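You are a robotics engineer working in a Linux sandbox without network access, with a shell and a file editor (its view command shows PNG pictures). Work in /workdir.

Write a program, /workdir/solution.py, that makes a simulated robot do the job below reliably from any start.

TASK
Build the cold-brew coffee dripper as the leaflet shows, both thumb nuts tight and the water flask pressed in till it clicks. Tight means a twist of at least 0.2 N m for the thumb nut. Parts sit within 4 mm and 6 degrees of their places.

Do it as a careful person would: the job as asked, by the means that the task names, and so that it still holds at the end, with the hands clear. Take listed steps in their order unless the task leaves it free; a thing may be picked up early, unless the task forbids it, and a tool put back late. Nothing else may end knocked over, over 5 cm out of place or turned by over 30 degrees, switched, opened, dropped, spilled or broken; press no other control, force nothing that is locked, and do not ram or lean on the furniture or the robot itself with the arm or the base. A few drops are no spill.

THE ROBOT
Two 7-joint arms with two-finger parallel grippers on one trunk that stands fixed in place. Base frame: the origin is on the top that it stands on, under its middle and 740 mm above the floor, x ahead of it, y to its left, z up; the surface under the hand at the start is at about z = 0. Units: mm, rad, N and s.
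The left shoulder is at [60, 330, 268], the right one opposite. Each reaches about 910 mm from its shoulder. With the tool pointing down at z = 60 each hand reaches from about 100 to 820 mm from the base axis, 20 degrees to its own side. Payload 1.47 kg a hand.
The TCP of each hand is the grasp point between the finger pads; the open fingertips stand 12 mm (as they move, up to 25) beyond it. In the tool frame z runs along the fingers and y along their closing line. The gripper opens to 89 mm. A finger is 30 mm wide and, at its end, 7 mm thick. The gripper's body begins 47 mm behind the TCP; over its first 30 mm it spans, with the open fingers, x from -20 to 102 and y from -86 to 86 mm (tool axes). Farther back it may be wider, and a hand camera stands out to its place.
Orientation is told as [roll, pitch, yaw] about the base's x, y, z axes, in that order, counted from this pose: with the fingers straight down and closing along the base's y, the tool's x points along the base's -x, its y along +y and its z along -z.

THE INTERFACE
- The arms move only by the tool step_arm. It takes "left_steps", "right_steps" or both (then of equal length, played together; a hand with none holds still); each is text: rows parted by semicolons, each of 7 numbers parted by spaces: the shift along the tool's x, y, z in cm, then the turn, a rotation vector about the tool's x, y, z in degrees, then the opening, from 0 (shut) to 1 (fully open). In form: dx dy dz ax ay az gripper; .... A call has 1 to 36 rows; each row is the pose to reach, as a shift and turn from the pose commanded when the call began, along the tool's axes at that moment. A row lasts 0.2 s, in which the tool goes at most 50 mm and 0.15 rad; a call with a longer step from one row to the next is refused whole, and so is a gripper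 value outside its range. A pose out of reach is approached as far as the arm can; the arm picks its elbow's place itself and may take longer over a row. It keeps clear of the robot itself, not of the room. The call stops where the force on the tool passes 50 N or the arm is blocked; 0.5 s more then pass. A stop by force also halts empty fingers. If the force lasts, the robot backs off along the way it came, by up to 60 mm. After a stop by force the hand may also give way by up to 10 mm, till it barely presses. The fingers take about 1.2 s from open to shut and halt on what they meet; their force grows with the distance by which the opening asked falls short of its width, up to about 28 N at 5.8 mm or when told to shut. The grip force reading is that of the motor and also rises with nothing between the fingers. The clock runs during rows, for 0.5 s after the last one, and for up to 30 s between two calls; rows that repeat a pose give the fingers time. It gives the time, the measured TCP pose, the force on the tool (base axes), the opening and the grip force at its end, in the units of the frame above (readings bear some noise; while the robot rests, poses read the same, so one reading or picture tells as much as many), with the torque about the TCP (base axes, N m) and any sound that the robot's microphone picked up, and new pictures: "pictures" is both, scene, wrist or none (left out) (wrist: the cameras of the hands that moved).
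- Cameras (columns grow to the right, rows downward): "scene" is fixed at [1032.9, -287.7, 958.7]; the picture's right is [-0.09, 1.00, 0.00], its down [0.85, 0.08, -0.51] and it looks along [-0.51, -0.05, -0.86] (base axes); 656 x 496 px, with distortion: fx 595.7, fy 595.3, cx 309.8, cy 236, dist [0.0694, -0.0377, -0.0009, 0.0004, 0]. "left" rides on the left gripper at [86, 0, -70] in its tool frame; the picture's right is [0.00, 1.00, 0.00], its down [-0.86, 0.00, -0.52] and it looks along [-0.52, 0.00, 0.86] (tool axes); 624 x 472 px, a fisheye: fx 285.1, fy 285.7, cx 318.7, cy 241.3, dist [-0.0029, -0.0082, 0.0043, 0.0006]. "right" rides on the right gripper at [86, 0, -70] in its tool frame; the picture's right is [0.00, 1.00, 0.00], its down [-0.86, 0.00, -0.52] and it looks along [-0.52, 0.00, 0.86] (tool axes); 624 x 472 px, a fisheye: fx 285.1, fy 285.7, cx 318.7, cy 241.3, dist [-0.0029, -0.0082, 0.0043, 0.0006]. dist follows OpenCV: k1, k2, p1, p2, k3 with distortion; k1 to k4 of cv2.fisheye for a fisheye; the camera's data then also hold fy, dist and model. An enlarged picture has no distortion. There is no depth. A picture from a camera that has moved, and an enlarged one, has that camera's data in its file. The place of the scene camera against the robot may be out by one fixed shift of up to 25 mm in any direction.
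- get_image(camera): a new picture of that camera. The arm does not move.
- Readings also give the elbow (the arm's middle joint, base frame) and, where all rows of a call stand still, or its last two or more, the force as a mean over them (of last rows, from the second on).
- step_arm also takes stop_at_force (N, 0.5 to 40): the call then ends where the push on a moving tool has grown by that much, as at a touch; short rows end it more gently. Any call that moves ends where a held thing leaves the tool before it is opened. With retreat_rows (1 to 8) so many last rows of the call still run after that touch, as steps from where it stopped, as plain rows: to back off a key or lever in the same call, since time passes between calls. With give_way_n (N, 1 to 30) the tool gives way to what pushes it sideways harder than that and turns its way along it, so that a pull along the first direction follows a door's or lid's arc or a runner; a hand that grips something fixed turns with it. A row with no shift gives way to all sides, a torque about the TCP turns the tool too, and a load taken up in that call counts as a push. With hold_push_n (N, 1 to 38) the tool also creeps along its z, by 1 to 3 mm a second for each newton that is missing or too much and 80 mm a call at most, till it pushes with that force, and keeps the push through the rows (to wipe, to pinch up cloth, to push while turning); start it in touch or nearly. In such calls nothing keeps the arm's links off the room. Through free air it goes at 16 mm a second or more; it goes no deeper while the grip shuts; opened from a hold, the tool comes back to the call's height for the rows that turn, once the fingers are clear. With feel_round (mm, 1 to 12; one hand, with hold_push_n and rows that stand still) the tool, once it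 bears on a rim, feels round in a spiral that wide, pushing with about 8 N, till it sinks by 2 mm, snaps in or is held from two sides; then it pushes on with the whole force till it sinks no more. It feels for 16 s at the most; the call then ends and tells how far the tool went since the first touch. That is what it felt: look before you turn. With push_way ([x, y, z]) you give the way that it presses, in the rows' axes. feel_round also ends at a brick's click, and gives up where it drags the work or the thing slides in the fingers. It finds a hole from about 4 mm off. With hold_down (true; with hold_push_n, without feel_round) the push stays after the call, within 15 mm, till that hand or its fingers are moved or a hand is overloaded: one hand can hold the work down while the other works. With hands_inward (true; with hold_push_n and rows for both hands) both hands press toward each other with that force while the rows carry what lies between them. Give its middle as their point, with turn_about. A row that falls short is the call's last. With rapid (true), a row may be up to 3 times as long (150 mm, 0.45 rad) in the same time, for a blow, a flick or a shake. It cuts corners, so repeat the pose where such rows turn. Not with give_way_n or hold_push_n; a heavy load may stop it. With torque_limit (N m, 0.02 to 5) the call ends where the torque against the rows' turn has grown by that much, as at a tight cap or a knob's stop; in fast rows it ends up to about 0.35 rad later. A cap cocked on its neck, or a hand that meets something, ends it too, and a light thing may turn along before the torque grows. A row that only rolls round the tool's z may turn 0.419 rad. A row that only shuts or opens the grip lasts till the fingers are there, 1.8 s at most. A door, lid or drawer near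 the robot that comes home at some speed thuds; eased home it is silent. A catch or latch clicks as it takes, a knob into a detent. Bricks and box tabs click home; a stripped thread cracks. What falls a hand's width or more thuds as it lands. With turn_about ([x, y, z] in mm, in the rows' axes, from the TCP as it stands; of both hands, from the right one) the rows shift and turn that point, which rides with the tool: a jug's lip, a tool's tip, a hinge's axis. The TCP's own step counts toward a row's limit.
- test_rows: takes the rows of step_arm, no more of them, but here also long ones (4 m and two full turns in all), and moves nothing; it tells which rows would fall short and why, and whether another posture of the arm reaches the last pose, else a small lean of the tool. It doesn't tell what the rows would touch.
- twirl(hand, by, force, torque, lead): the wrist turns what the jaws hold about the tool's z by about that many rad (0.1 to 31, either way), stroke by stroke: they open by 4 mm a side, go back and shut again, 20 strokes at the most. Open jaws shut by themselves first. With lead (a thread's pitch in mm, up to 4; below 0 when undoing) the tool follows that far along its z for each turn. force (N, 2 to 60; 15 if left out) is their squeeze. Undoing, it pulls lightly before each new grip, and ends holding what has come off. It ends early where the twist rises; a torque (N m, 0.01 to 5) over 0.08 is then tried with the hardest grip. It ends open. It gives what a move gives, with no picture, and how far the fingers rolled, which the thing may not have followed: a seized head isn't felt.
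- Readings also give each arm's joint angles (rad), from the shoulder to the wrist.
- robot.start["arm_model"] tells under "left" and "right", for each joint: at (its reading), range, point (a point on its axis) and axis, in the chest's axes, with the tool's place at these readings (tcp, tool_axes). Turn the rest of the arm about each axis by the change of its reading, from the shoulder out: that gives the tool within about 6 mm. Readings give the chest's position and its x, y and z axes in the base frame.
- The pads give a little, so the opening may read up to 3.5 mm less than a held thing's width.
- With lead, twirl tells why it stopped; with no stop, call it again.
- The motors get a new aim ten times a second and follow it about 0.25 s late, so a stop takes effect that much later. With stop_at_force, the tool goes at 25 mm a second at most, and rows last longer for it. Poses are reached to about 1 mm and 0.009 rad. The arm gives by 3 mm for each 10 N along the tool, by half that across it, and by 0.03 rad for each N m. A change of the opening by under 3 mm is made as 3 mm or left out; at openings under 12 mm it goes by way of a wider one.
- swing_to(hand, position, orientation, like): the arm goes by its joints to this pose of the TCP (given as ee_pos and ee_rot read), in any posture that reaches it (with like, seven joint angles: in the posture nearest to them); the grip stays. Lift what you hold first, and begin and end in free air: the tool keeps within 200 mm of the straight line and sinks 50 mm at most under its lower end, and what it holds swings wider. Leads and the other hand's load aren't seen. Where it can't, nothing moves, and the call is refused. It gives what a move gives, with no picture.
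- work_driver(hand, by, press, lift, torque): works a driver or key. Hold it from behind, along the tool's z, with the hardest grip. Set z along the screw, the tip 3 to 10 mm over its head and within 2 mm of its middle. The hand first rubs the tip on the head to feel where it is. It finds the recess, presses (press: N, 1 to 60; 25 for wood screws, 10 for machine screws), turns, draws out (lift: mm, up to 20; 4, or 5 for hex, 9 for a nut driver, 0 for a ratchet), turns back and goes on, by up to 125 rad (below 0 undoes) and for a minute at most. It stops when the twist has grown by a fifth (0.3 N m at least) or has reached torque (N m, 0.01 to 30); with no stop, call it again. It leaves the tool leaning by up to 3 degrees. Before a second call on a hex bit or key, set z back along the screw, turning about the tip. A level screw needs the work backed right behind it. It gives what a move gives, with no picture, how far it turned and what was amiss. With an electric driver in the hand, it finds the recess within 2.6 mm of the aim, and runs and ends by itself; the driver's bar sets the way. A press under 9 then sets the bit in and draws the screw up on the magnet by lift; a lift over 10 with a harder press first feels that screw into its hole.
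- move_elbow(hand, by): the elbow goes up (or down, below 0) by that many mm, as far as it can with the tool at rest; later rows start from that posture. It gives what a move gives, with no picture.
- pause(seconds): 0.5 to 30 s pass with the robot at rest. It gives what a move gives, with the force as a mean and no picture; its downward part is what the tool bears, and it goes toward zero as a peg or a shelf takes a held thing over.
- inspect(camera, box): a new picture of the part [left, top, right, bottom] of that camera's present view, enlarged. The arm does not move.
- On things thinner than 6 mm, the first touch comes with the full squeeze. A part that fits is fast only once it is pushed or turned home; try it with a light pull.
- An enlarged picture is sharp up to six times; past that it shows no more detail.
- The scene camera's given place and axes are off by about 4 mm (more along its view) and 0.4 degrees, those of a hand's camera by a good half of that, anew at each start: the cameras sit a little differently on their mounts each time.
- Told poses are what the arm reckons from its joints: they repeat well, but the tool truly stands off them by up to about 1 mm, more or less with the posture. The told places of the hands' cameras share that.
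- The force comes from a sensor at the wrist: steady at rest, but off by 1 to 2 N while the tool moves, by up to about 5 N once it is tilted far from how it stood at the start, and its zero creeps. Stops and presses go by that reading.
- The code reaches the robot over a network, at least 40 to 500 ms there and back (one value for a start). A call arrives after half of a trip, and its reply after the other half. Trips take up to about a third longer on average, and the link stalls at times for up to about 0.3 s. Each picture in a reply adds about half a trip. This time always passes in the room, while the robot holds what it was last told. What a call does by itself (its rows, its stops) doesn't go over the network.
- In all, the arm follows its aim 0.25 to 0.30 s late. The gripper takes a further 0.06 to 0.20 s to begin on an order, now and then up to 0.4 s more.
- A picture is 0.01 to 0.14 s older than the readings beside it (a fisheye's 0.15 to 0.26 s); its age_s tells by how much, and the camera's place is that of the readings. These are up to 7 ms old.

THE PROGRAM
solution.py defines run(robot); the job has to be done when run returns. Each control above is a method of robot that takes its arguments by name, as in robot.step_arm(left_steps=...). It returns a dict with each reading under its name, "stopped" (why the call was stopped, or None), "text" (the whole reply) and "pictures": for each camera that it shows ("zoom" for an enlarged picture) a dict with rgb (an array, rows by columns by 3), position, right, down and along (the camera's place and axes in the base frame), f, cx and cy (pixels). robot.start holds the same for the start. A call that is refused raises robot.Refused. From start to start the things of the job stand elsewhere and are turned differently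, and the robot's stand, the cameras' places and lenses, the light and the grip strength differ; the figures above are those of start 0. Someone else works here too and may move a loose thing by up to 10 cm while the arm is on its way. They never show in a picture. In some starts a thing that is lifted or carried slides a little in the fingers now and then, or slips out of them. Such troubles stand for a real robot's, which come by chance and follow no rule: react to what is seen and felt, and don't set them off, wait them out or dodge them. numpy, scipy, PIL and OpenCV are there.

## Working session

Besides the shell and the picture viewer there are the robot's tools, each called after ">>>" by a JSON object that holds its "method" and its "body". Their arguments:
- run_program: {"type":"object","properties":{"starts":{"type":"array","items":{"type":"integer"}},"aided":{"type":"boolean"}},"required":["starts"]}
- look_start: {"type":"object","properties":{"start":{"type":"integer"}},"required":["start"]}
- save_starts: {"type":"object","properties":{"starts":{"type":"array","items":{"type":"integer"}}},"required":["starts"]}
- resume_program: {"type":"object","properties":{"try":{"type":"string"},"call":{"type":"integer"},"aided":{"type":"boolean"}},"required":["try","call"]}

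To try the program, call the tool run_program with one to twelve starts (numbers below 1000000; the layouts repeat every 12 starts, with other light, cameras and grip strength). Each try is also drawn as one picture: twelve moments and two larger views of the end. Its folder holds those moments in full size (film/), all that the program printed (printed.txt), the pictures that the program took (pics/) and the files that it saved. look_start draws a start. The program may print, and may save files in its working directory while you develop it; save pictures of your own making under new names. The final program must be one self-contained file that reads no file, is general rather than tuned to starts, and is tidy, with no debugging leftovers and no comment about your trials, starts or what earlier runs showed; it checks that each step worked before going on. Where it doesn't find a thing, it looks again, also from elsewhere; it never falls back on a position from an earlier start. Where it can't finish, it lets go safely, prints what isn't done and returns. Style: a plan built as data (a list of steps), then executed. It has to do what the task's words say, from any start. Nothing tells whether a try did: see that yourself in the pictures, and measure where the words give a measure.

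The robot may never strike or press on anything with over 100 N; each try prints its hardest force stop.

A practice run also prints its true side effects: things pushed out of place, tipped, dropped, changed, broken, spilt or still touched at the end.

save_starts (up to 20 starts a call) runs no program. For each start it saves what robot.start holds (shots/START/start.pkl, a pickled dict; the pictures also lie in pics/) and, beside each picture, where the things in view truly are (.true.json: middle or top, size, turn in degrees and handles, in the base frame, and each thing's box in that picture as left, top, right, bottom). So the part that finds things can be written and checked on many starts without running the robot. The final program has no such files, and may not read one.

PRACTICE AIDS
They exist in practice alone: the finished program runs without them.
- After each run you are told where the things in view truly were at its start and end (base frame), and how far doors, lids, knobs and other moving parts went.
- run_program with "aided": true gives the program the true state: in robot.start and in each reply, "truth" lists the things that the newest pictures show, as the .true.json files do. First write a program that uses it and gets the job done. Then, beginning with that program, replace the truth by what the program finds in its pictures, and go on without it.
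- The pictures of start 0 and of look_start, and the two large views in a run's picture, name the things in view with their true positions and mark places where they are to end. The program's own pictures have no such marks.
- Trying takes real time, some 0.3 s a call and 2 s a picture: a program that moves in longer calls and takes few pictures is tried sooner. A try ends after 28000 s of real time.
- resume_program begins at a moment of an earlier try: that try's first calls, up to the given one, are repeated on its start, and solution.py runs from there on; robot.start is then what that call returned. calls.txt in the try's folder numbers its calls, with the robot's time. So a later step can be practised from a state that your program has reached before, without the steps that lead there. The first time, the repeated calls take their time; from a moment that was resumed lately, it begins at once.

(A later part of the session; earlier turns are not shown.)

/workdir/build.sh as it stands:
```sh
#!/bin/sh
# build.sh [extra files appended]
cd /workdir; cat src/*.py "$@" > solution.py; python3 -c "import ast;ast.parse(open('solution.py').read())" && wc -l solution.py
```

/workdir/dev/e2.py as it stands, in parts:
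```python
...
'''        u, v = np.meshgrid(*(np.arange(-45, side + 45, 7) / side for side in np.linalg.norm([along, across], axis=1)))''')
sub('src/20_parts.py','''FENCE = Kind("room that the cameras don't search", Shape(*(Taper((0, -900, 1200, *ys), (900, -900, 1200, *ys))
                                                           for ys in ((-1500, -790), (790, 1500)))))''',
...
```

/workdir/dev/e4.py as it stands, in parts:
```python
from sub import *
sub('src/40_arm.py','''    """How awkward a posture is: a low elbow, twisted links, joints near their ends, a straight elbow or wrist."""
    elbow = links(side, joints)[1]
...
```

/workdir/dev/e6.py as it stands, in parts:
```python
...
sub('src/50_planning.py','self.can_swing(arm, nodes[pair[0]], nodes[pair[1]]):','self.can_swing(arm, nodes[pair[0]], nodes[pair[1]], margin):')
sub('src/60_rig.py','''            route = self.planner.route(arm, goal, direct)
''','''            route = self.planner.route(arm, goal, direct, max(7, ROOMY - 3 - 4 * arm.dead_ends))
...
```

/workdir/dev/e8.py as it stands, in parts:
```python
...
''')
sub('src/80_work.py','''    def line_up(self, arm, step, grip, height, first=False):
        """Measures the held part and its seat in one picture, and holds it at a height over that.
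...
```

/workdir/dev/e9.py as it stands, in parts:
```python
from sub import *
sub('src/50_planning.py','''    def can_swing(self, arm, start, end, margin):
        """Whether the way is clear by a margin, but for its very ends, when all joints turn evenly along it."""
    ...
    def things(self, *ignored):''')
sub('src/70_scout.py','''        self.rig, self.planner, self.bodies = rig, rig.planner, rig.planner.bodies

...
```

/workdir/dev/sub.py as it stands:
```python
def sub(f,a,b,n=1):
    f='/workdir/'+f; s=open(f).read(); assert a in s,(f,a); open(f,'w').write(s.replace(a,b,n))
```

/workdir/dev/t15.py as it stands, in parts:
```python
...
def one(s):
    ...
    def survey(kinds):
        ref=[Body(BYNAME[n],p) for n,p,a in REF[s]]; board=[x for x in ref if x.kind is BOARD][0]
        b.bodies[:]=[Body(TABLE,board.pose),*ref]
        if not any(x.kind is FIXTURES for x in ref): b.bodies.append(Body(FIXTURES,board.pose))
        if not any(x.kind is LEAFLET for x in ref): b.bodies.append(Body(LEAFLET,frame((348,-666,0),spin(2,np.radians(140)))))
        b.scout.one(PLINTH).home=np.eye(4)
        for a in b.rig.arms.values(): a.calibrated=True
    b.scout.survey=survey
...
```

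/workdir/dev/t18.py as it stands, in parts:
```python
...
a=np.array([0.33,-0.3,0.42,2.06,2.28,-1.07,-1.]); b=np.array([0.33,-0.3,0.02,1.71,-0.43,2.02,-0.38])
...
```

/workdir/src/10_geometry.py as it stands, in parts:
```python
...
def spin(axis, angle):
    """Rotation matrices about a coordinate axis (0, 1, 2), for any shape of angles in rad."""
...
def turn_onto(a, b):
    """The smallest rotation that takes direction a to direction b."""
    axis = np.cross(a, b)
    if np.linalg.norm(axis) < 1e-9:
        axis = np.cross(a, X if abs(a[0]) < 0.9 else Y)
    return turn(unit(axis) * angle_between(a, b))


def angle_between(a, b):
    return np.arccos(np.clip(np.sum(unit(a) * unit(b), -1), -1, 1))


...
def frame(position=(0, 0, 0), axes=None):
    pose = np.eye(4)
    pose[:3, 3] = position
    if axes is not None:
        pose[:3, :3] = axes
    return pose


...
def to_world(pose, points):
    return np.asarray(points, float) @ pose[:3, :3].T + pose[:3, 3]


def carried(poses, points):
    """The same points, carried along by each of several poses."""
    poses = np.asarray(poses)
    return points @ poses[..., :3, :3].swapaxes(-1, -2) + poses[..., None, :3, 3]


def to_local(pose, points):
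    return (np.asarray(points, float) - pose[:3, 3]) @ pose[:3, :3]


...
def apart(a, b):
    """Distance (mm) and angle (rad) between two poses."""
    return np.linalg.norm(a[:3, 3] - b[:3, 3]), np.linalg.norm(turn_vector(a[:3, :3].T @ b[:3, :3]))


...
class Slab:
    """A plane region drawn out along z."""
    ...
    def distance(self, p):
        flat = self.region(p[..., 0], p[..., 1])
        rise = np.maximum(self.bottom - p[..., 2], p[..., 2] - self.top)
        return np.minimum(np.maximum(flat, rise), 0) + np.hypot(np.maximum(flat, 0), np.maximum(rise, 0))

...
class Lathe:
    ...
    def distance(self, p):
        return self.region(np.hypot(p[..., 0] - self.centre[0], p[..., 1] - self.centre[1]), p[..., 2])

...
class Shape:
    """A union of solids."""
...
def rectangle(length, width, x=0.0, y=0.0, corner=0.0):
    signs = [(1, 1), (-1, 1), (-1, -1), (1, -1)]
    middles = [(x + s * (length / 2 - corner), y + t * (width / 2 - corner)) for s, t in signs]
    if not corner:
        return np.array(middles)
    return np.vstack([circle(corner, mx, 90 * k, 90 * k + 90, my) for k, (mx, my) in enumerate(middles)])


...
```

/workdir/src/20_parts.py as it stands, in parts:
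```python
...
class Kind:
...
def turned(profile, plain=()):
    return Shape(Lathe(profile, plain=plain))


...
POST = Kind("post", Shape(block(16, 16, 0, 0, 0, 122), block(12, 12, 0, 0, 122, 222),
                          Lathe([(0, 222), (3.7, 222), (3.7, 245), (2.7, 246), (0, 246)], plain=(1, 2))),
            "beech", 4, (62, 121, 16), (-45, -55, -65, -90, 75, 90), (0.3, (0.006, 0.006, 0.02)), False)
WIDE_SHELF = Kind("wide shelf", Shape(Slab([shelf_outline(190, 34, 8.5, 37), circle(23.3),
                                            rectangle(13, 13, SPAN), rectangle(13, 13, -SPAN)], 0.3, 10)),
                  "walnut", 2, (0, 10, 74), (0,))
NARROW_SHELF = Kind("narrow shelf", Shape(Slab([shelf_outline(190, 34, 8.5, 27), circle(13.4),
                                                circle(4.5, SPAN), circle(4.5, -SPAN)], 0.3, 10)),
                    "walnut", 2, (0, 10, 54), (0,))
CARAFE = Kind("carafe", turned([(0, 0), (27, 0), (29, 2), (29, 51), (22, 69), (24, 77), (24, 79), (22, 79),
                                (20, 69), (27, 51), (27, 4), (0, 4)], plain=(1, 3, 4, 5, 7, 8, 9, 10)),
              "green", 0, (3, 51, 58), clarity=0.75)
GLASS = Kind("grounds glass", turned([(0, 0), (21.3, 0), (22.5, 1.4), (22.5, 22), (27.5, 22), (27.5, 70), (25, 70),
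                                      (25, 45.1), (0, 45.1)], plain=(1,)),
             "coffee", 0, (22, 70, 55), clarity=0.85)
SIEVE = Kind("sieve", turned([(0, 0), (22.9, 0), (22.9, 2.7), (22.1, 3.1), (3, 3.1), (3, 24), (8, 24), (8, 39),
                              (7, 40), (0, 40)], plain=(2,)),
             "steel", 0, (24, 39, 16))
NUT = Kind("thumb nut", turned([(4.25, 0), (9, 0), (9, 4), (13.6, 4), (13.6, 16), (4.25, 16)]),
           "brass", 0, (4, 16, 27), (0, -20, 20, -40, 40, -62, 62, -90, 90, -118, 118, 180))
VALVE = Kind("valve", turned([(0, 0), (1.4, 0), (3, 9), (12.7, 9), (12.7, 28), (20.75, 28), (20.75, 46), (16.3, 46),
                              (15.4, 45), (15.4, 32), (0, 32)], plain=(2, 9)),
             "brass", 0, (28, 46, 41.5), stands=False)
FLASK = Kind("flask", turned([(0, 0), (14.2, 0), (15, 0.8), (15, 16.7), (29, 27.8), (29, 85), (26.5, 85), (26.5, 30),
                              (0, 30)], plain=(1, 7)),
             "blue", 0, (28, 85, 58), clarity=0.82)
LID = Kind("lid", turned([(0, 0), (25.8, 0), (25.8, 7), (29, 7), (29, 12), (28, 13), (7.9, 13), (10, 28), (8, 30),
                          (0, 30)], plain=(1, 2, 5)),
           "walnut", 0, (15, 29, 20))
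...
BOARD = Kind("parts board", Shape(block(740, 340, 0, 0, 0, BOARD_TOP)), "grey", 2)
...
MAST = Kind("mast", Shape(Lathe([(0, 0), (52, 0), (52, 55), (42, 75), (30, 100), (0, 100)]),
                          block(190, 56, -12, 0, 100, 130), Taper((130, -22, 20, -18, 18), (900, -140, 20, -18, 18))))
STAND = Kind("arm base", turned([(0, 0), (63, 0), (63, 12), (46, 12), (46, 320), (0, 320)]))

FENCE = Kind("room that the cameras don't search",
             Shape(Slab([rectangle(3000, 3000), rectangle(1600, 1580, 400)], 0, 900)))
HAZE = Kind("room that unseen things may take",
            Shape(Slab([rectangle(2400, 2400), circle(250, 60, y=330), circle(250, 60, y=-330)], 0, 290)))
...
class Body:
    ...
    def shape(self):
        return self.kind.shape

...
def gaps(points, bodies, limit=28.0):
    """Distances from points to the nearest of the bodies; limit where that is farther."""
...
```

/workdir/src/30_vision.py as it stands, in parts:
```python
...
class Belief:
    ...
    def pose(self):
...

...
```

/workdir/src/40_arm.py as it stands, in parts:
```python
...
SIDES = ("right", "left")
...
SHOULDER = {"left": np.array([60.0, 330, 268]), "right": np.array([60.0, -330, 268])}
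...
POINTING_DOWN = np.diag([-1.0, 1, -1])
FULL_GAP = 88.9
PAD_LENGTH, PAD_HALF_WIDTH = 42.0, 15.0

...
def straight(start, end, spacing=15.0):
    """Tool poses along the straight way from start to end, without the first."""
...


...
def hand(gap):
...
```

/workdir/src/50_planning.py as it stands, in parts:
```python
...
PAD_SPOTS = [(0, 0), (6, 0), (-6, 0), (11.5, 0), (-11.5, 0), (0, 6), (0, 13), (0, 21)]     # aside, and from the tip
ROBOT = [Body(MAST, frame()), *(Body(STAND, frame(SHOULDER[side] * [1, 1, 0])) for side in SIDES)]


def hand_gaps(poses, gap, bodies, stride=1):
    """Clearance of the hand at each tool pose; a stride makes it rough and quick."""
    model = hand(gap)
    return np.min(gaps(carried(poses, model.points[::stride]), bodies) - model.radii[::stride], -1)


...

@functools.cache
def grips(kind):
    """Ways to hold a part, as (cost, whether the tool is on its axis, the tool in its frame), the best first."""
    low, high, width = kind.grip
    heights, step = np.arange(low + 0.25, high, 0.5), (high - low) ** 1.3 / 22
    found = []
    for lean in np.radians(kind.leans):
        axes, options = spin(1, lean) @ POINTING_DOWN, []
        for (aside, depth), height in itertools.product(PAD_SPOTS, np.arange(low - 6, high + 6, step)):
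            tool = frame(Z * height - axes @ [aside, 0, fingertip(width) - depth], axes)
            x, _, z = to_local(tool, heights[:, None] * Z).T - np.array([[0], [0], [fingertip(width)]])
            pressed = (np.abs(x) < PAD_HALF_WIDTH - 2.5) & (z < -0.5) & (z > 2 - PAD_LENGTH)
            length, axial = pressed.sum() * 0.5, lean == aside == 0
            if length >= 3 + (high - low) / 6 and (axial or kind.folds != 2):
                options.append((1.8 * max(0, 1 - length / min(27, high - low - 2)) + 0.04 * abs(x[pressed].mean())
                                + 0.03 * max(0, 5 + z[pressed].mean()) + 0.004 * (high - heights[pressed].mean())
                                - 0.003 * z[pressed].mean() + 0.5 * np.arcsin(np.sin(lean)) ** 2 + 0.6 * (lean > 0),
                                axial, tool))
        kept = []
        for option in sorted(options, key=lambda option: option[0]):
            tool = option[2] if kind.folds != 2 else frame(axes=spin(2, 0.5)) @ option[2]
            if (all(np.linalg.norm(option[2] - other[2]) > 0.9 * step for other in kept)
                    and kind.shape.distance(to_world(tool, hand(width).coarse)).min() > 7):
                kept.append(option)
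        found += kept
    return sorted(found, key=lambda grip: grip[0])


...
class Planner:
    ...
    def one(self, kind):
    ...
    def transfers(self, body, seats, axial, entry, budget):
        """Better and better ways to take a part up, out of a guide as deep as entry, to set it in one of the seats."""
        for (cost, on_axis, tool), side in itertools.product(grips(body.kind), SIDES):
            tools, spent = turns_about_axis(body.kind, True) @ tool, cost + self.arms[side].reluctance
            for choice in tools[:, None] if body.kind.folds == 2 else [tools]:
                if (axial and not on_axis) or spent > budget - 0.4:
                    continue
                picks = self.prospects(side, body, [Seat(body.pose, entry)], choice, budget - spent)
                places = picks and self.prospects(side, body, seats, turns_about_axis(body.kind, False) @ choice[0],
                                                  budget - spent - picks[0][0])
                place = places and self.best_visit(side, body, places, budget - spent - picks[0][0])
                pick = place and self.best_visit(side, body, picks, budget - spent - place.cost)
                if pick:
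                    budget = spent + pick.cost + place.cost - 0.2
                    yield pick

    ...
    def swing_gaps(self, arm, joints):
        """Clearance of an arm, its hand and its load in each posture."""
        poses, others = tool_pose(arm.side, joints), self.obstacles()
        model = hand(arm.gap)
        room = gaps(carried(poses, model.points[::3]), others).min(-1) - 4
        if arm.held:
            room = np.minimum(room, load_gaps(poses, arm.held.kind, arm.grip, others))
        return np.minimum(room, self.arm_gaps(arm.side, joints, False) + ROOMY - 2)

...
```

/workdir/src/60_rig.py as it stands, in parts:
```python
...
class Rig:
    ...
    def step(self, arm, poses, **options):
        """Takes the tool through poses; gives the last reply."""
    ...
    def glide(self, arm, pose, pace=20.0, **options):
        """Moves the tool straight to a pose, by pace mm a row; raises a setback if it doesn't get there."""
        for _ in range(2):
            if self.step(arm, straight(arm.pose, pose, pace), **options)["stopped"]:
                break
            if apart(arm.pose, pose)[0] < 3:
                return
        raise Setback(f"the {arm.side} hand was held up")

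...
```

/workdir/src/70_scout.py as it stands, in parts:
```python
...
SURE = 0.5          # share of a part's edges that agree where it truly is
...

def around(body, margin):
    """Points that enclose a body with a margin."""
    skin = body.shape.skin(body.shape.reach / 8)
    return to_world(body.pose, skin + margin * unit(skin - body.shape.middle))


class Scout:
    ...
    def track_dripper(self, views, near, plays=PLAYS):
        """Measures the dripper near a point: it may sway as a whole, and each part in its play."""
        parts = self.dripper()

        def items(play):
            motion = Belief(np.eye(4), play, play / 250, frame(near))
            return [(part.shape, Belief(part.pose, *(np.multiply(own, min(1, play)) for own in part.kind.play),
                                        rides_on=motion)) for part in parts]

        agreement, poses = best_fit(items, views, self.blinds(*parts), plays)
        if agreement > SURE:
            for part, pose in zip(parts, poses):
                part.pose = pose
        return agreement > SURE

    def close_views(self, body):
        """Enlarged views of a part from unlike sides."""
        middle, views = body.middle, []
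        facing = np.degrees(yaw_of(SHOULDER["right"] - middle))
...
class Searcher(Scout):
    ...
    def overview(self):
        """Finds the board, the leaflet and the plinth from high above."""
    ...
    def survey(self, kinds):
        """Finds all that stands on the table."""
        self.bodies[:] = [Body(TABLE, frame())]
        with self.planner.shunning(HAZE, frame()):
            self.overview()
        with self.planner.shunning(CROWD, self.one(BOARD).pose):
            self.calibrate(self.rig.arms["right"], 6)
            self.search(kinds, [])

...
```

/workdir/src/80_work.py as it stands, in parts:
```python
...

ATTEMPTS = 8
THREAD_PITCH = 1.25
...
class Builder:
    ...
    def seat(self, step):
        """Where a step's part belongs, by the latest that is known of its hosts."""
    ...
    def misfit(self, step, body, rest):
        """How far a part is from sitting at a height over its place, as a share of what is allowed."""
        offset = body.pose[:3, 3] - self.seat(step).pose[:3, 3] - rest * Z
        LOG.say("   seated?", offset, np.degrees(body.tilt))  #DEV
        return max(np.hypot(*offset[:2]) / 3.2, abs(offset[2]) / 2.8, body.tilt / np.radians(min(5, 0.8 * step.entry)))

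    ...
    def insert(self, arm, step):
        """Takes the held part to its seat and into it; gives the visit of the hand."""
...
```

```bash
cd /workdir/dev; python3 - <<'E'
from sub import *
sub('src/20_parts.py','''FENCE = Kind("room that the cameras don't search",
             Shape(Slab([rectangle(3000, 3000), rectangle(1600, 1580, 400)], 0, 900)))
''','''BERTH = Kind("room round an arm's base that the robot keeps its hands out of",
             turned([(0, 0), (86, 0), (86, 92), (72, 118), (72, 320), (0, 320)]))
FENCE = Kind("room that the cameras don't search",
             Shape(Slab([rectangle(3000, 3000), rectangle(1600, 1580, 400)], 0, 900)))
BEYOND = Kind("room far from the board, where other furniture may stand",
              Shape(Slab([rectangle(3000, 3000), rectangle(1800, 1140)], 0, 190)))
''')
sub('src/50_planning.py','''ROBOT = [Body(MAST, frame()), *(Body(STAND, frame(SHOULDER[side] * [1, 1, 0])) for side in SIDES)]
''','''ROBOT = [Body(MAST, frame()), *(Body(STAND, frame(SHOULDER[side] * [1, 1, 0])) for side in SIDES)]
BERTHS = [Body(BERTH, stand.pose) for stand in ROBOT[1:]]
''')
sub('src/50_planning.py','''    """Clearance of the hand at each tool pose; a stride makes it rough and quick."""
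    model = hand(gap)
    return np.min(gaps(carried(poses, model.points[::stride]), bodies) - model.radii[::stride], -1)
''','''    """Clearance of the hand at each tool pose; a stride makes it rough and quick. A berth needs less margin."""
    model = hand(gap)
    points = carried(poses, model.points[::stride])
    return np.min(np.minimum(gaps(points, bodies) - model.radii[::stride], 4 * gaps(points, BERTHS)), -1)
''')
sub('src/50_planning.py','''        model = hand(arm.gap)
        room = gaps(carried(poses, model.points[::3]), others).min(-1) - 4
''','''        room = hand_gaps(poses, arm.gap, others, 3) - 1
''')
sub('src/50_planning.py','''                                - 0.003 * z[pressed].mean() + 0.5 * np.arcsin(np.sin(lean)) ** 2 + 0.6 * (lean > 0),
                                axial, tool))
''','''                                - 0.003 * z[pressed].mean() + 0.5 * np.arcsin(np.sin(lean)) ** 2 + 0.6 * (lean > 0)
                                + 2 * end_on, axial, tool))
''')
sub('src/50_planning.py','''            length, axial = pressed.sum() * 0.5, lean == aside == 0
''','''            length, axial = pressed.sum() * 0.5, lean == aside == 0
            end_on = kind.clarity < 1 and angle_between(to_world(tool, HAND_CAMERA) - kind.shape.middle, Z) < 0.45
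''')
sub('src/50_planning.py','''                    and kind.shape.distance(to_world(tool, hand(width).coarse)).min() > 7):
''','''                    and kind.shape.distance(to_world(tool, hand(width).coarse)).min() > 7
                    and kind.shape.distance(to_world(tool, hand(width + 6).fine)).min() > 2.3):
''')
sub('src/40_arm.py','''FULL_GAP = 88.9
''','''HAND_CAMERA = np.array([86.0, 0, -70])
FULL_GAP = 88.9
''')
sub('src/60_rig.py','''            if self.step(arm, straight(arm.pose, pose, pace), **options)["stopped"]:
                break
            if apart(arm.pose, pose)[0] < 3:
                return
''','''            stopped = self.step(arm, straight(arm.pose, pose, pace), **options)["stopped"]
            if apart(arm.pose, pose)[0] < 3:
                return
            if stopped:
                break
''')
sub('src/70_scout.py','''            self.overview()
        with''','''            self.overview()
        self.planner.shunned[1:] = [Body(BEYOND, self.one(BOARD).pose)]
        with''')
sub('src/70_scout.py','''            for part, pose in zip(parts, poses):
                part.pose = pose
        return agreement > SURE
''','''            for part, pose in zip(parts, poses):
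                part.pose = pose
            for post, shelf in itertools.product(parts, parts):
                if post.kind is POST and shelf.kind is NARROW_SHELF:
                    post.pose = leaning_through(post.pose, to_world(shelf.pose, post.home[:3, 3] * X))
        return agreement > SURE
''')
sub('src/70_scout.py','''def around(body, margin):''','''def leaning_through(pose, hole, clearance=1.0):
    """A post's pose, leant no more than it takes for the post to pass through a hole."""
    hole = to_local(pose, hole)
    excess = max(0, 1 - clearance / (np.hypot(*hole[:2]) + 1e-9))
    return pose @ frame(axes=turn_onto(Z, hole * [excess, excess, 1]))


def around(body, margin):''')
sub('src/80_work.py','''        """How far a part is from sitting at a height over its place, as a share of what is allowed."""
        offset = body.pose[:3, 3] - self.seat(step).pose[:3, 3] - rest * Z
''','''        """How far a part is from sitting in its place, or up to rest above it, as a share of what is allowed."""
        offset = body.pose[:3, 3] - self.seat(step).pose[:3, 3]
        offset[2] -= np.clip(offset[2], 0, rest)
''')
sub('src/80_work.py','ATTEMPTS = 8','ATTEMPTS = 12')
sub('dev/t15.py',"        for a in b.rig.arms.values(): a.calibrated=True","        b.planner.shunned[1:]=[Body(BEYOND,board.pose)]\n        for a in b.rig.arms.values(): a.calibrated=True")
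E
python3 - <<'E'
import sys; sys.path.insert(0,'/workdir/dev')
from v import *
for k in (POST,CARAFE,WIDE_SHELF,NARROW_SHELF,GLASS,SIEVE,NUT,VALVE,FLASK,LID):
    g=grips(k); print(k.name,len(g),sum(a for c,a,t in g),collections.Counter(int(round(np.degrees(np.arctan2(-t[0,2],-t[2,2])))) for c,a,t in g))
E
time python3 t15.py 5 2 8 10
```

```text
post 69 0 Counter({-90: 14, 75: 14, 90: 14, -55: 11, -65: 10, -45: 6})
carafe 168 2 Counter({-75: 24, -90: 21, 90: 21, -60: 15, 60: 15, -45: 11, -135: 11, 135: 11, 45: 11, 0: 6, -30: 6, 30: 6, -15: 5, 15: 5})
wide shelf 33 33 Counter({0: 33})
narrow shelf 0 0 Counter()
grounds glass 201 3 Counter({-75: 24, -90: 21, 90: 21, -60: 17, 60: 17, -45: 15, 45: 15, 0: 11, -135: 11, 135: 11, -15: 10, 15: 10, -30: 9, 30: 9})
sieve 734 17 Counter({-15: 75, 15: 75, -75: 67, -30: 64, 30: 64, -60: 63, 60: 63, 0: 57, -45: 57, 45: 57, -90: 46, 90: 46})
thumb nut 1004 26 Counter({-20: 101, 20: 101, -62: 93, 62: 93, -118: 90, 118: 90, -40: 83, 40: 83, 0: 74, 180: 70, -90: 63, 90: 63})
valve 847 15 Counter({-60: 67, 60: 67, -75: 66, -30: 65, 30: 65, -15: 63, 15: 63, -45: 61, 45: 61, -135: 59, 135: 59, 0: 55, -90: 48, 90: 48})
flask 119 2 Counter({-90: 14, 90: 14, -60: 10, 60: 10, -75: 9, -45: 8, -135: 8, 135: 8, 45: 8, -15: 7, 15: 7, 0: 6, -30: 5, 30: 5})
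lid 127 6 Counter({0: 30, -15: 19, 15: 19, -30: 12, 30: 12, -75: 7, -90: 6, 90: 6, -45: 5, 45: 5, -60: 3, 60: 3})
set in the narrow shelf: the narrow shelf can't be gripped where it seems to be
set in the narrow shelf: the narrow shelf can't be gripped where it seems to be
set in the narrow shelf: the narrow shelf can't be gripped where it seems to be
set in the narrow shelf: the narrow shelf can't be gripped where it seems to be
set in the narrow shelf: the narrow shelf can't be gripped where it seems to be
set in the narrow shelf: the narrow shelf can't be gripped where it seems to be
set in the narrow shelf: the narrow shelf can't be gripped where it seems to be
set in the narrow shelf: the narrow shelf can't be gripped where it seems to be
set in the narrow shelf: the narrow shelf can't be gripped where it seems to be
set in the narrow shelf: the narrow shelf can't be gripped where it seems to be
set in the narrow shelf: the narrow shelf can't be gripped where it seems to be
set in the narrow shelf: the narrow shelf can't be gripped where it seems to be
set in the narrow shelf: the narrow shelf can't be gripped where it seems to be
set in the narrow shelf: the narrow shelf can't be gripped where it seems to be
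set in the narrow shelf: the narrow shelf can't be gripped where it seems to be
set in the narrow shelf: the narrow shelf can't be gripped where it seems to be
set in the narrow shelf: the narrow shelf can't be gripped where it seems to be
set in the narrow shelf: the narrow shelf can't be gripped where it seems to be
set in the narrow shelf: the narrow shelf can't be gripped where it seems to be
set in the narrow shelf: the narrow shelf can't be gripped where it seems to be
set in the narrow shelf: the narrow shelf can't be gripped where it seems to be
set in the narrow shelf: the narrow shelf can't be gripped where it seems to be
set in the narrow shelf: the narrow shelf can't be gripped where it seems to be
set in the narrow shelf: the narrow shelf can't be gripped where it seems to be
set in the narrow shelf: the narrow shelf can't be gripped where it seems to be
set in the narrow shelf: the narrow shelf can't be gripped where it seems to be
set in the narrow shelf: the narrow shelf can't be gripped where it seems to be
set in the narrow shelf: the narrow shelf can't be gripped where it seems to be
set in the narrow shelf: the narrow shelf can't be gripped where it seems to be
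set in the narrow shelf: the narrow shelf can't be gripped where it seems to be
set in the narrow shelf: the narrow shelf can't be gripped where it seems to be
set in the narrow shelf: the narrow shelf can't be gripped where it seems to be
set in the narrow shelf: the narrow shelf can't be gripped where it seems to be
set in the narrow shelf: the narrow shelf can't be gripped where it seems to be
set in the narrow shelf: the narrow shelf can't be gripped where it seems to be
set in the narrow shelf: the narrow shelf can't be gripped where it seems to be
set in the narrow shelf: the narrow shelf can't be gripped where it seems to be
set in the narrow shelf: the narrow shelf can't be gripped where it seems to be
set in the narrow shelf: the narrow shelf can't be gripped where it seems to be
set in the narrow shelf: the narrow shelf can't be gripped where it seems to be
set in the narrow shelf: the narrow shelf can't be gripped where it seems to be
set in the narrow shelf: the narrow shelf can't be gripped where it seems to be
set in the narrow shelf: the narrow shelf can't be gripped where it seems to be
set in the narrow shelf: the narrow shelf can't be gripped where it seems to be
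set in the narrow shelf: the narrow shelf can't be gripped where it seems to be
set in the narrow shelf: the narrow shelf can't be gripped where it seems to be
set in the narrow shelf: the narrow shelf can't be gripped where it seems to be
set in the narrow shelf: the narrow shelf can't be gripped where it seems to be
5 left 10 swings 51 left-arm 1 69s relays 13 OVERHANG 10.00 carafe | SETBACK the narrow shelf can't be gripped where it seems to be  | SETBACK the narrow shelf can't be gripped where it seems to be  | SETBACK the narrow shelf can't be gripped where it seems to be  | SETBACK the narrow shelf can't be gripped where it seems to be  | SETBACK the narrow shelf can't be gripped where it seems to be  | SETBACK the narrow shelf can't be gripped where it seems to be  | SETBACK the narrow shelf can't be gripped where it seems to be  | SETBACK the narrow shelf can't be gripped where it seems to be  | SETBACK the narrow shelf can't be gripped where it seems to be  | SETBACK the narrow shelf can't be gripped where it seems to be  | SETBACK the narrow shelf can't be gripped where it seems to be  | SETBACK the narrow shelf can't be gripped where it seems to be 
2 left 10 swings 31 left-arm 1 19s relays 12 SETBACK the narrow shelf can't be gripped where it seems to be  | SETBACK the narrow shelf can't be gripped where it seems to be  | SETBACK the narrow shelf can't be gripped where it seems to be  | SETBACK the narrow shelf can't be gripped where it seems to be  | SETBACK the narrow shelf can't be gripped where it seems to be  | SETBACK the narrow shelf can't be gripped where it seems to be  | SETBACK the narrow shelf can't be gripped where it seems to be  | SETBACK the narrow shelf can't be gripped where it seems to be  | SETBACK the narrow shelf can't be gripped where it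 seems to be  | SETBACK the narrow shelf can't be gripped where it seems to be  | SETBACK the narrow shelf can't be gripped where it seems to be  | SETBACK the narrow shelf can't be gripped where it seems to be 
8 left 10 swings 40 left-arm 1 58s relays 12 SETBACK the narrow shelf can't be gripped where it seems to be  | SETBACK the narrow shelf can't be gripped where it seems to be  | SETBACK the narrow shelf can't be gripped where it seems to be  | SETBACK the narrow shelf can't be gripped where it seems to be  | SETBACK the narrow shelf can't be gripped where it seems to be  | SETBACK the narrow shelf can't be gripped where it seems to be  | SETBACK the narrow shelf can't be gripped where it seems to be  | SETBACK the narrow shelf can't be gripped where it seems to be  | SETBACK the narrow shelf can't be gripped where it seems to be  | SETBACK the narrow shelf can't be gripped where it seems to be  | SETBACK the narrow shelf can't be gripped where it seems to be  | SETBACK the narrow shelf can't be gripped where it seems to be 
10 left 10 swings 50 left-arm 1 53s relays 14 OVERHANG 10.00 post | SETBACK the narrow shelf can't be gripped where it seems to be  | SETBACK the narrow shelf can't be gripped where it seems to be  | SETBACK the narrow shelf can't be gripped where it seems to be  | SETBACK the narrow shelf can't be gripped where it seems to be  | SETBACK the narrow shelf can't be gripped where it seems to be  | SETBACK the narrow shelf can't be gripped where it seems to be  | SETBACK the narrow shelf can't be gripped where it seems to be  | SETBACK the narrow shelf can't be gripped where it seems to be  | SETBACK the narrow shelf can't be gripped where it seems to be  | SETBACK the narrow shelf can't be gripped where it seems to be  | SETBACK the narrow shelf can't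 be gripped where it seems to be  | SETBACK the narrow shelf can't be gripped where it seems to be 
real	2m2.345s
user	3m15.432s
sys	0m0.319s
```

```bash
cd /workdir/dev; python3 - <<'E'
from sub import *
sub('src/50_planning.py','''        for option in sorted(options, key=lambda option: option[0]):
            tool = option[2] if kind.folds != 2 else frame(axes=spin(2, 0.5)) @ option[2]
            if (all(np.linalg.norm(option[2] - other[2]) > 0.9 * step for other in kept)
                    and kind.shape.distance(to_world(tool, hand(width).coarse)).min() > 7
                    and kind.shape.distance(to_world(tool, hand(width + 6).fine)).min() > 2.3):
                kept.append(option)
''','''        for cost, axial, tool in sorted(options, key=lambda option: option[0]):
            if all(np.linalg.norm(tool - other) > 0.9 * step for _, _, other in kept) and closes_freely(kind, tool):
                kept.append((cost, axial, tool))
''')
sub('src/50_planning.py','''@functools.cache
def grips(kind):''','''def closes_freely(kind, tool):
    """Whether a hand, with the tool at a pose in a part's frame, meets that with the faces of its pads alone."""
    return (kind.shape.distance(to_world(tool, hand(kind.grip[2]).coarse)).min() > 7
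            and kind.shape.distance(to_world(tool, hand(kind.grip[2] + 6).fine)).min() > 2.3)


@functools.cache
def grips(kind):''')
sub('src/50_planning.py','''                if (axial and not on_axis) or spent > budget - 0.4:
''','''                if (axial and not on_axis) or spent > budget - 0.4 or not closes_freely(body.kind, choice[0]):
''')
E
cat > t15b.sh <<'E'
#!/bin/sh
cd /workdir/dev; python3 t15.py "$@" 2>&1 | uniq | cut -c1-600
E
chmod +x t15b.sh; time ./t15b.sh 5 2 8 10 0 1 3 4
```

```text
5 left 0 swings 86 left-arm 1 88s relays 1 OVERHANG 10.00 carafe
2 left 0 swings 60 left-arm 1 70s relays 1 
8 left 0 swings 68 left-arm 1 93s relays 1 
10 left 0 swings 74 left-arm 1 63s relays 0 OVERHANG 10.00 post
0 left 0 swings 62 left-arm 1 34s relays 0 
1 left 0 swings 62 left-arm 1 55s relays 1 
3 left 0 swings 62 left-arm 1 36s relays 0 
4 left 0 swings 60 left-arm 1 29s relays 0 
real	4m8.950s
user	7m36.062s
sys	0m0.954s
```

```bash
cd /workdir/dev; time ./t15b.sh 9 6 7 11; cd ..; ./build.sh dev/log.py
```

```text
9 left 0 swings 96 left-arm 7 412s relays 4 OVERHANG 10.00 thumb nut
6 left 0 swings 68 left-arm 1 48s relays 1 OVERHANG 10.00 flask
7 left 0 swings 66 left-arm 1 47s relays 1 
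11 left 0 swings 63 left-arm 1 47s relays 0 
2558 solution.py
real	6m53.257s
user	9m4.316s
sys	0m0.308s
```

>>> {"method": "run_program", "body": {"starts": [53,44,62,46,69,40,43,47]}}

```text
start 53: the program ran to its end; ended at 1475 s after 593 calls; force stops 0; side effects: none; picture: runs/026_start53/film.png
truly, at the start (base frame, mm): stepped post middle [438.0, -184.0, 27.0], turned 48.0 degrees; stepped post middle [484.0, -138.0, 27.0], turned 48.0 degrees; small carafe middle [190.0, -343.0, 28.0], turned -36.0 degrees; wide shelf middle [509.0, -396.0, 24.0], turned -135.0 degrees; grounds glass middle [284.0, -90.0, 46.0], turned 23.0 degrees; drip sieve middle [160.0, 96.0, 25.0], turned -120.0 degrees; narrow shelf middle [587.0, -474.0, 24.0], turned -135.0 degrees; drip valve middle [204.0, 48.0, 28.0], turned 110.0 degrees; flask lid middle [88.0, -186.0, 21.0], turned -43.0 degrees; thumb nut middle [474.0, -68.0, 19.0], turned 70.0 degrees; thumb nut middle [343.0, -407.0, 19.0], turned -152.0 degrees; water flask middle [134.0, 13.0, 40.0], turned 144.0 degrees; dripper plinth middle [354.0, -269.0, 30.0], turned 135.0 degrees; dripper leaflet middle [355.0, -697.0, 133.0], turned 121.0 degrees; dripper parts board middle [396.0, -226.0, 20.0], turned 135.0 degrees
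truly, at the end (base frame, mm): stepped post middle [407.0, -321.0, 142.0], turned -135.0 degrees; stepped post middle [301.0, -215.0, 142.0], turned -135.0 degrees; small carafe middle [352.0, -268.0, 84.0], turned 12.0 degrees; wide shelf middle [354.0, -268.0, 146.0], turned 135.0 degrees; grounds glass middle [354.0, -269.0, 164.0], turned -22.0 degrees; drip sieve middle [355.0, -267.0, 194.0], turned -177.0 degrees; narrow shelf middle [354.0, -269.0, 246.0], turned -45.0 degrees; drip valve middle [354.0, -270.0, 246.0], turned -154.0 degrees; flask lid middle [354.0, -269.0, 348.0], turned 1.0 degrees; thumb nut middle [300.0, -215.0, 259.0], turned 23.0 degrees; thumb nut middle [406.0, -321.0, 259.0], turned -145.0 degrees; water flask middle [354.0, -270.0, 298.0], turned 125.0 degrees; filter jug middle [-10.0, -915.0, 235.0], turned -135.0 degrees; dripper leaflet middle [355.0, -697.0, 133.0], turned 121.0 degrees
The dripper is built.

start 44: the program ran to its end; ended at 1465 s after 587 calls; force stops 0; side effects: none; picture: runs/026_start44/film.png
truly, at the start (base frame, mm): stepped post middle [438.0, -184.0, 27.0], turned 53.0 degrees; stepped post middle [484.0, -138.0, 27.0], turned 53.0 degrees; small carafe middle [178.0, -286.0, 45.0], turned -22.0 degrees; wide shelf middle [509.0, -396.0, 24.0], turned -135.0 degrees; grounds glass middle [234.0, -169.0, 46.0], turned 165.0 degrees; drip sieve middle [130.0, 48.0, 27.0], turned 14.0 degrees; narrow shelf middle [587.0, -474.0, 24.0], turned -135.0 degrees; drip valve middle [83.0, -175.0, 23.0], turned 176.0 degrees; flask lid middle [212.0, 96.0, 26.0], turned 147.0 degrees; thumb nut middle [507.0, -81.0, 11.0], turned 122.0 degrees; thumb nut middle [767.0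, -332.0, 8.0], turned 25.0 degrees; water flask middle [250.0, 9.0, 40.0], turned -169.0 degrees; dripper leaflet middle [368.0, -650.0, 133.0], turned 144.0 degrees; dripper plinth middle [354.0, -269.0, 30.0], turned 135.0 degrees; dripper parts board middle [396.0, -226.0, 20.0], turned 135.0 degrees
truly, at the end (base frame, mm): stepped post middle [301.0, -216.0, 142.0], turned -137.0 degrees; stepped post middle [407.0, -321.0, 142.0], turned -136.0 degrees; small carafe middle [354.0, -268.0, 84.0], turned 24.0 degrees; wide shelf middle [354.0, -268.0, 146.0], turned 135.0 degrees; grounds glass middle [354.0, -268.0, 164.0], turned 151.0 degrees; drip sieve middle [356.0, -268.0, 194.0], turned 54.0 degrees; narrow shelf middle [355.0, -268.0, 246.0], turned -45.0 degrees; drip valve middle [355.0, -268.0, 246.0], turned -139.0 degrees; flask lid middle [355.0, -269.0, 348.0], turned 102.0 degrees; thumb nut middle [301.0, -216.0, 259.0], turned 96.0 degrees; thumb nut middle [406.0, -321.0, 259.0], turned 78.0 degrees; water flask middle [355.0, -268.0, 298.0], turned 63.0 degrees; water filter funnel middle [-28.0, -933.0, 339.0], turned -135.0 degrees; filter jug middle [-10.0, -915.0, 235.0], turned -135.0 degrees; dripper leaflet middle [368.0, -650.0, 133.0], turned 144.0 degrees
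The dripper is built.

start 62: the program ran to its end; ended at 1379 s after 558 calls; force stops 0; side effects: none; picture: runs/026_start62/film.png
truly, at the start (base frame, mm): stepped post middle [438.0, -184.0, 27.0], turned 52.0 degrees; stepped post middle [484.0, -138.0, 27.0], turned 52.0 degrees; small carafe middle [83.0, -130.0, 50.0], turned 120.0 degrees; wide shelf middle [509.0, -396.0, 24.0], turned -135.0 degrees; grounds glass middle [203.0, 93.0, 46.0], turned 11.0 degrees; drip sieve middle [456.0, -25.0, 27.0], turned -176.0 degrees; narrow shelf middle [587.0, -474.0, 24.0], turned -135.0 degrees; drip valve middle [356.0, 86.0, 17.0], turned 23.0 degrees; flask lid middle [149.0, -45.0, 26.0], turned 82.0 degrees; thumb nut middle [371.0, -424.0, 19.0], turned -159.0 degrees; thumb nut middle [718.0, -283.0, 8.0], turned -159.0 degrees; water flask middle [178.0, -292.0, 32.0], turned -112.0 degrees; dripper leaflet middle [388.0, -686.0, 133.0], turned 137.0 degrees; dripper parts board middle [396.0, -226.0, 20.0], turned 135.0 degrees; dripper plinth middle [354.0, -269.0, 30.0], turned 135.0 degrees
truly, at the end (base frame, mm): stepped post middle [301.0, -216.0, 142.0], turned -137.0 degrees; stepped post middle [407.0, -322.0, 142.0], turned -138.0 degrees; small carafe middle [355.0, -268.0, 84.0], turned 154.0 degrees; wide shelf middle [354.0, -268.0, 146.0], turned 135.0 degrees; grounds glass middle [355.0, -268.0, 164.0], turned -48.0 degrees; drip sieve middle [356.0, -268.0, 194.0], turned 158.0 degrees; narrow shelf middle [354.0, -269.0, 246.0], turned -45.0 degrees; drip valve middle [355.0, -270.0, 246.0], turned -111.0 degrees; flask lid middle [355.0, -269.0, 348.0], turned 37.0 degrees; thumb nut middle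 [301.0, -216.0, 259.0], turned -137.0 degrees; thumb nut middle [407.0, -321.0, 259.0], turned -171.0 degrees; water flask middle [355.0, -270.0, 298.0], turned 0.0 degrees; filter jug middle [-10.0, -915.0, 235.0], turned -135.0 degrees; dripper leaflet middle [388.0, -686.0, 133.0], turned 137.0 degrees
The dripper is built.

start 46: the program ran to its end; ended at 1437 s after 558 calls; force stops 0; side effects: none; picture: runs/026_start46/film.png
truly, at the start (base frame, mm): stepped post middle [438.0, -184.0, 27.0], turned 58.0 degrees; stepped post middle [484.0, -138.0, 27.0], turned 58.0 degrees; small carafe middle [210.0, -170.0, 50.0], turned -126.0 degrees; wide shelf middle [509.0, -396.0, 24.0], turned -135.0 degrees; grounds glass middle [331.0, 0.0, 46.0], turned -36.0 degrees; drip sieve middle [172.0, 92.0, 27.0], turned -72.0 degrees; narrow shelf middle [587.0, -474.0, 24.0], turned -135.0 degrees; drip valve middle [330.0, 96.0, 23.0], turned -34.0 degrees; flask lid middle [163.0, -252.0, 22.0], turned 40.0 degrees; thumb nut middle [673.0, -348.0, 19.0], turned -8.0 degrees; thumb nut middle [722.0, -411.0, 19.0], turned 24.0 degrees; water flask middle [117.0, -101.0, 40.0], turned 134.0 degrees; dripper plinth middle [354.0, -269.0, 30.0], turned 135.0 degrees; dripper leaflet middle [343.0, -680.0, 133.0], turned 135.0 degrees; dripper parts board middle [396.0, -226.0, 20.0], turned 135.0 degrees
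truly, at the end (base frame, mm): stepped post middle [301.0, -216.0, 142.0], turned -137.0 degrees; stepped post middle [407.0, -322.0, 142.0], turned -137.0 degrees; small carafe middle [352.0, -269.0, 84.0], turned -153.0 degrees; wide shelf middle [354.0, -269.0, 146.0], turned 135.0 degrees; grounds glass middle [354.0, -269.0, 164.0], turned -96.0 degrees; drip sieve middle [355.0, -268.0, 194.0], turned 18.0 degrees; narrow shelf middle [354.0, -268.0, 246.0], turned -45.0 degrees; drip valve middle [355.0, -267.0, 246.0], turned 44.0 degrees; flask lid middle [355.0, -267.0, 348.0], turned 102.0 degrees; thumb nut middle [301.0, -216.0, 259.0], turned -2.0 degrees; thumb nut middle [407.0, -322.0, 259.0], turned 29.0 degrees; water flask middle [355.0, -267.0, 298.0], turned -73.0 degrees; water filter funnel middle [-28.0, -933.0, 339.0], turned -135.0 degrees; dripper leaflet middle [343.0, -680.0, 133.0], turned 135.0 degrees; filter jug middle [-10.0, -915.0, 235.0], turned -135.0 degrees
The dripper is built.

start 69: the program ran to its end; ended at 2086 s after 891 calls; force stops 0; side effects: none; picture: runs/026_start69/film.png
truly, at the start (base frame, mm): stepped post middle [438.0, -184.0, 27.0], turned 55.0 degrees; stepped post middle [484.0, -138.0, 27.0], turned 55.0 degrees; small carafe middle [137.0, -255.0, 42.0], turned -99.0 degrees; wide shelf middle [509.0, -396.0, 24.0], turned -135.0 degrees; grounds glass middle [157.0, 156.0, 28.0], turned 46.0 degrees; drip sieve middle [340.0, 29.0, 31.0], turned 12.0 degrees; narrow shelf middle [587.0, -474.0, 24.0], turned -135.0 degrees; drip valve middle [255.0, 9.0, 34.0], turned -139.0 degrees; flask lid middle [78.0, -183.0, 20.0], turned -169.0 degrees; thumb nut middle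 [774.0, -427.0, 8.0], turned 11.0 degrees; thumb nut middle [607.0, -149.0, 8.0], turned 83.0 degrees; water flask middle [306.0, -76.0, 40.0], turned -53.0 degrees; dripper plinth middle [354.0, -269.0, 30.0], turned 135.0 degrees; dripper parts board middle [396.0, -226.0, 20.0], turned 135.0 degrees; dripper leaflet middle [348.0, -666.0, 133.0], turned 140.0 degrees
truly, at the end (base frame, mm): stepped post middle [301.0, -216.0, 142.0], turned -47.0 degrees; stepped post middle [407.0, -322.0, 142.0], turned -137.0 degrees; small carafe middle [354.0, -270.0, 84.0], turned -98.0 degrees; wide shelf middle [354.0, -269.0, 146.0], turned 135.0 degrees; grounds glass middle [354.0, -269.0, 164.0], turned -133.0 degrees; drip sieve middle [355.0, -269.0, 194.0], turned -19.0 degrees; narrow shelf middle [353.0, -269.0, 246.0], turned -44.0 degrees; drip valve middle [354.0, -269.0, 246.0], turned 130.0 degrees; flask lid middle [355.0, -269.0, 348.0], turned -150.0 degrees; thumb nut middle [407.0, -322.0, 259.0], turned 4.0 degrees; thumb nut middle [301.0, -216.0, 259.0], turned -153.0 degrees; water flask middle [354.0, -269.0, 298.0], turned 80.0 degrees; water filter funnel middle [-28.0, -933.0, 339.0], turned -135.0 degrees; dripper leaflet middle [348.0, -666.0, 133.0], turned 140.0 degrees; filter jug middle [-10.0, -915.0, 235.0], turned -135.0 degrees
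set in the grounds glass: the grounds glass slipped out of the fingers
set in the grounds glass: the grounds glass slipped out of the fingers
The dripper is built.

start 40: the program ran to its end; ended at 1347 s after 588 calls; force stops 0; side effects: none; picture: runs/026_start40/film.png
truly, at the start (base frame, mm): stepped post middle [438.0, -184.0, 27.0], turned 57.0 degrees; stepped post middle [484.0, -138.0, 27.0], turned 57.0 degrees; small carafe middle [116.0, -227.0, 44.0], turned -127.0 degrees; wide shelf middle [509.0, -396.0, 24.0], turned -135.0 degrees; grounds glass middle [274.0, -109.0, 46.0], turned -136.0 degrees; drip sieve middle [368.0, 2.0, 31.0], turned -92.0 degrees; narrow shelf middle [587.0, -474.0, 24.0], turned -135.0 degrees; drip valve middle [177.0, 117.0, 23.0], turned 128.0 degrees; flask lid middle [113.0, -85.0, 26.0], turned 135.0 degrees; thumb nut middle [708.0, -371.0, 19.0], turned -97.0 degrees; thumb nut middle [714.0, -457.0, 8.0], turned 50.0 degrees; water flask middle [197.0, -146.0, 40.0], turned -146.0 degrees; dripper parts board middle [396.0, -226.0, 20.0], turned 135.0 degrees; dripper plinth middle [354.0, -269.0, 30.0], turned 135.0 degrees; dripper leaflet middle [404.0, -712.0, 133.0], turned 123.0 degrees
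truly, at the end (base frame, mm): stepped post middle [407.0, -321.0, 142.0], turned -137.0 degrees; stepped post middle [301.0, -216.0, 142.0], turned -135.0 degrees; small carafe middle [353.0, -269.0, 84.0], turned -154.0 degrees; wide shelf middle [354.0, -268.0, 146.0], turned 135.0 degrees; grounds glass middle [354.0, -268.0, 164.0], turned -151.0 degrees; drip sieve middle [356.0, -268.0, 194.0], turned -123.0 degrees; narrow shelf middle [354.0, -268.0, 246.0], turned -44.0 degrees; drip valve middle [355.0, -269.0, 246.0], turned 68.0 degrees; flask lid middle [355.0, -269.0, 348.0], turned 75.0 degrees; thumb nut middle [406.0, -321.0, 259.0], turned -94.0 degrees; thumb nut middle [301.0, -216.0, 259.0], turned 73.0 degrees; water flask middle [355.0, -269.0, 298.0], turned 67.0 degrees; water filter funnel middle [-28.0, -933.0, 339.0], turned -135.0 degrees; filter jug middle [-10.0, -915.0, 235.0], turned -135.0 degrees; dripper leaflet middle [404.0, -712.0, 133.0], turned 123.0 degrees
find the parts: the plinth isn't where it seemed
The dripper is built.

start 43: the program ran to its end; ended at 1405 s after 609 calls; force stops 0; side effects: none; picture: runs/026_start43/film.png
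truly, at the start (base frame, mm): stepped post middle [438.0, -184.0, 27.0], turned 50.0 degrees; stepped post middle [484.0, -138.0, 27.0], turned 50.0 degrees; small carafe middle [208.0, -191.0, 50.0], turned 4.0 degrees; wide shelf middle [509.0, -396.0, 24.0], turned -135.0 degrees; grounds glass middle [262.0, -49.0, 46.0], turned 153.0 degrees; drip sieve middle [126.0, -122.0, 31.0], turned -61.0 degrees; narrow shelf middle [587.0, -474.0, 24.0], turned -135.0 degrees; drip valve middle [173.0, 101.0, 23.0], turned -108.0 degrees; flask lid middle [98.0, -206.0, 17.0], turned 50.0 degrees; thumb nut middle [586.0, -156.0, 8.0], turned -168.0 degrees; thumb nut middle [627.0, -201.0, 11.0], turned 152.0 degrees; water flask middle [123.0, 7.0, 40.0], turned -89.0 degrees; dripper parts board middle [396.0, -226.0, 20.0], turned 135.0 degrees; dripper leaflet middle [392.0, -665.0, 133.0], turned 137.0 degrees; dripper plinth middle [354.0, -269.0, 30.0], turned 135.0 degrees
truly, at the end (base frame, mm): stepped post middle [300.0, -216.0, 142.0], turned -136.0 degrees; stepped post middle [407.0, -322.0, 142.0], turned -138.0 degrees; small carafe middle [355.0, -270.0, 84.0], turned -35.0 degrees; wide shelf middle [354.0, -269.0, 146.0], turned 135.0 degrees; grounds glass middle [355.0, -268.0, 164.0], turned 109.0 degrees; drip sieve middle [356.0, -268.0, 194.0], turned -45.0 degrees; narrow shelf middle [354.0, -269.0, 246.0], turned -45.0 degrees; drip valve middle [354.0, -268.0, 246.0], turned -167.0 degrees; flask lid middle [354.0, -267.0, 348.0], turned 86.0 degrees; thumb nut middle [407.0, -322.0, 259.0], turned -178.0 degrees; thumb nut middle [301.0, -216.0, 259.0], turned 145.0 degrees; water flask middle [354.0, -268.0, 298.0], turned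 120.0 degrees; water filter funnel middle [-28.0, -933.0, 339.0], turned -135.0 degrees; filter jug middle [-10.0, -915.0, 235.0], turned -135.0 degrees; dripper leaflet middle [392.0, -665.0, 133.0], turned 137.0 degrees
set in the flask: the flask has moved
set in the lid: the lid slipped out of the fingers
The dripper is built.

start 47: the program ran to its end; ended at 1461 s after 582 calls; force stops 0; side effects: none; picture: runs/026_start47/film.png
truly, at the start (base frame, mm): stepped post middle [438.0, -184.0, 27.0], turned 56.0 degrees; stepped post middle [484.0, -138.0, 27.0], turned 56.0 degrees; small carafe middle [105.0, -212.0, 45.0], turned 21.0 degrees; wide shelf middle [509.0, -396.0, 24.0], turned -135.0 degrees; grounds glass middle [279.0, -110.0, 46.0], turned -125.0 degrees; drip sieve middle [368.0, 11.0, 31.0], turned 165.0 degrees; narrow shelf middle [587.0, -474.0, 24.0], turned -135.0 degrees; drip valve middle [135.0, 67.0, 17.0], turned 49.0 degrees; flask lid middle [79.0, -106.0, 26.0], turned -17.0 degrees; thumb nut middle [693.0, -492.0, 8.0], turned -125.0 degrees; thumb nut middle [620.0, -567.0, 8.0], turned -145.0 degrees; water flask middle [191.0, -309.0, 32.0], turned -149.0 degrees; dripper parts board middle [396.0, -226.0, 20.0], turned 135.0 degrees; dripper plinth middle [354.0, -269.0, 30.0], turned 135.0 degrees; dripper leaflet middle [349.0, -678.0, 133.0], turned 147.0 degrees
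truly, at the end (base frame, mm): stepped post middle [300.0, -215.0, 142.0], turned -136.0 degrees; stepped post middle [407.0, -322.0, 142.0], turned -137.0 degrees; small carafe middle [353.0, -267.0, 84.0], turned -9.0 degrees; wide shelf middle [354.0, -269.0, 146.0], turned 135.0 degrees; grounds glass middle [354.0, -269.0, 164.0], turned -155.0 degrees; drip sieve middle [356.0, -269.0, 194.0], turned 135.0 degrees; narrow shelf middle [354.0, -268.0, 246.0], turned -45.0 degrees; drip valve middle [355.0, -268.0, 246.0], turned 131.0 degrees; flask lid middle [355.0, -268.0, 348.0], turned -77.0 degrees; thumb nut middle [300.0, -215.0, 259.0], turned -105.0 degrees; thumb nut middle [407.0, -322.0, 259.0], turned -122.0 degrees; water flask middle [355.0, -268.0, 298.0], turned -130.0 degrees; filter jug middle [-10.0, -915.0, 235.0], turned -135.0 degrees; dripper leaflet middle [349.0, -678.0, 133.0], turned 147.0 degrees
set in the sieve: the sieve isn't where it was
The dripper is built.
```

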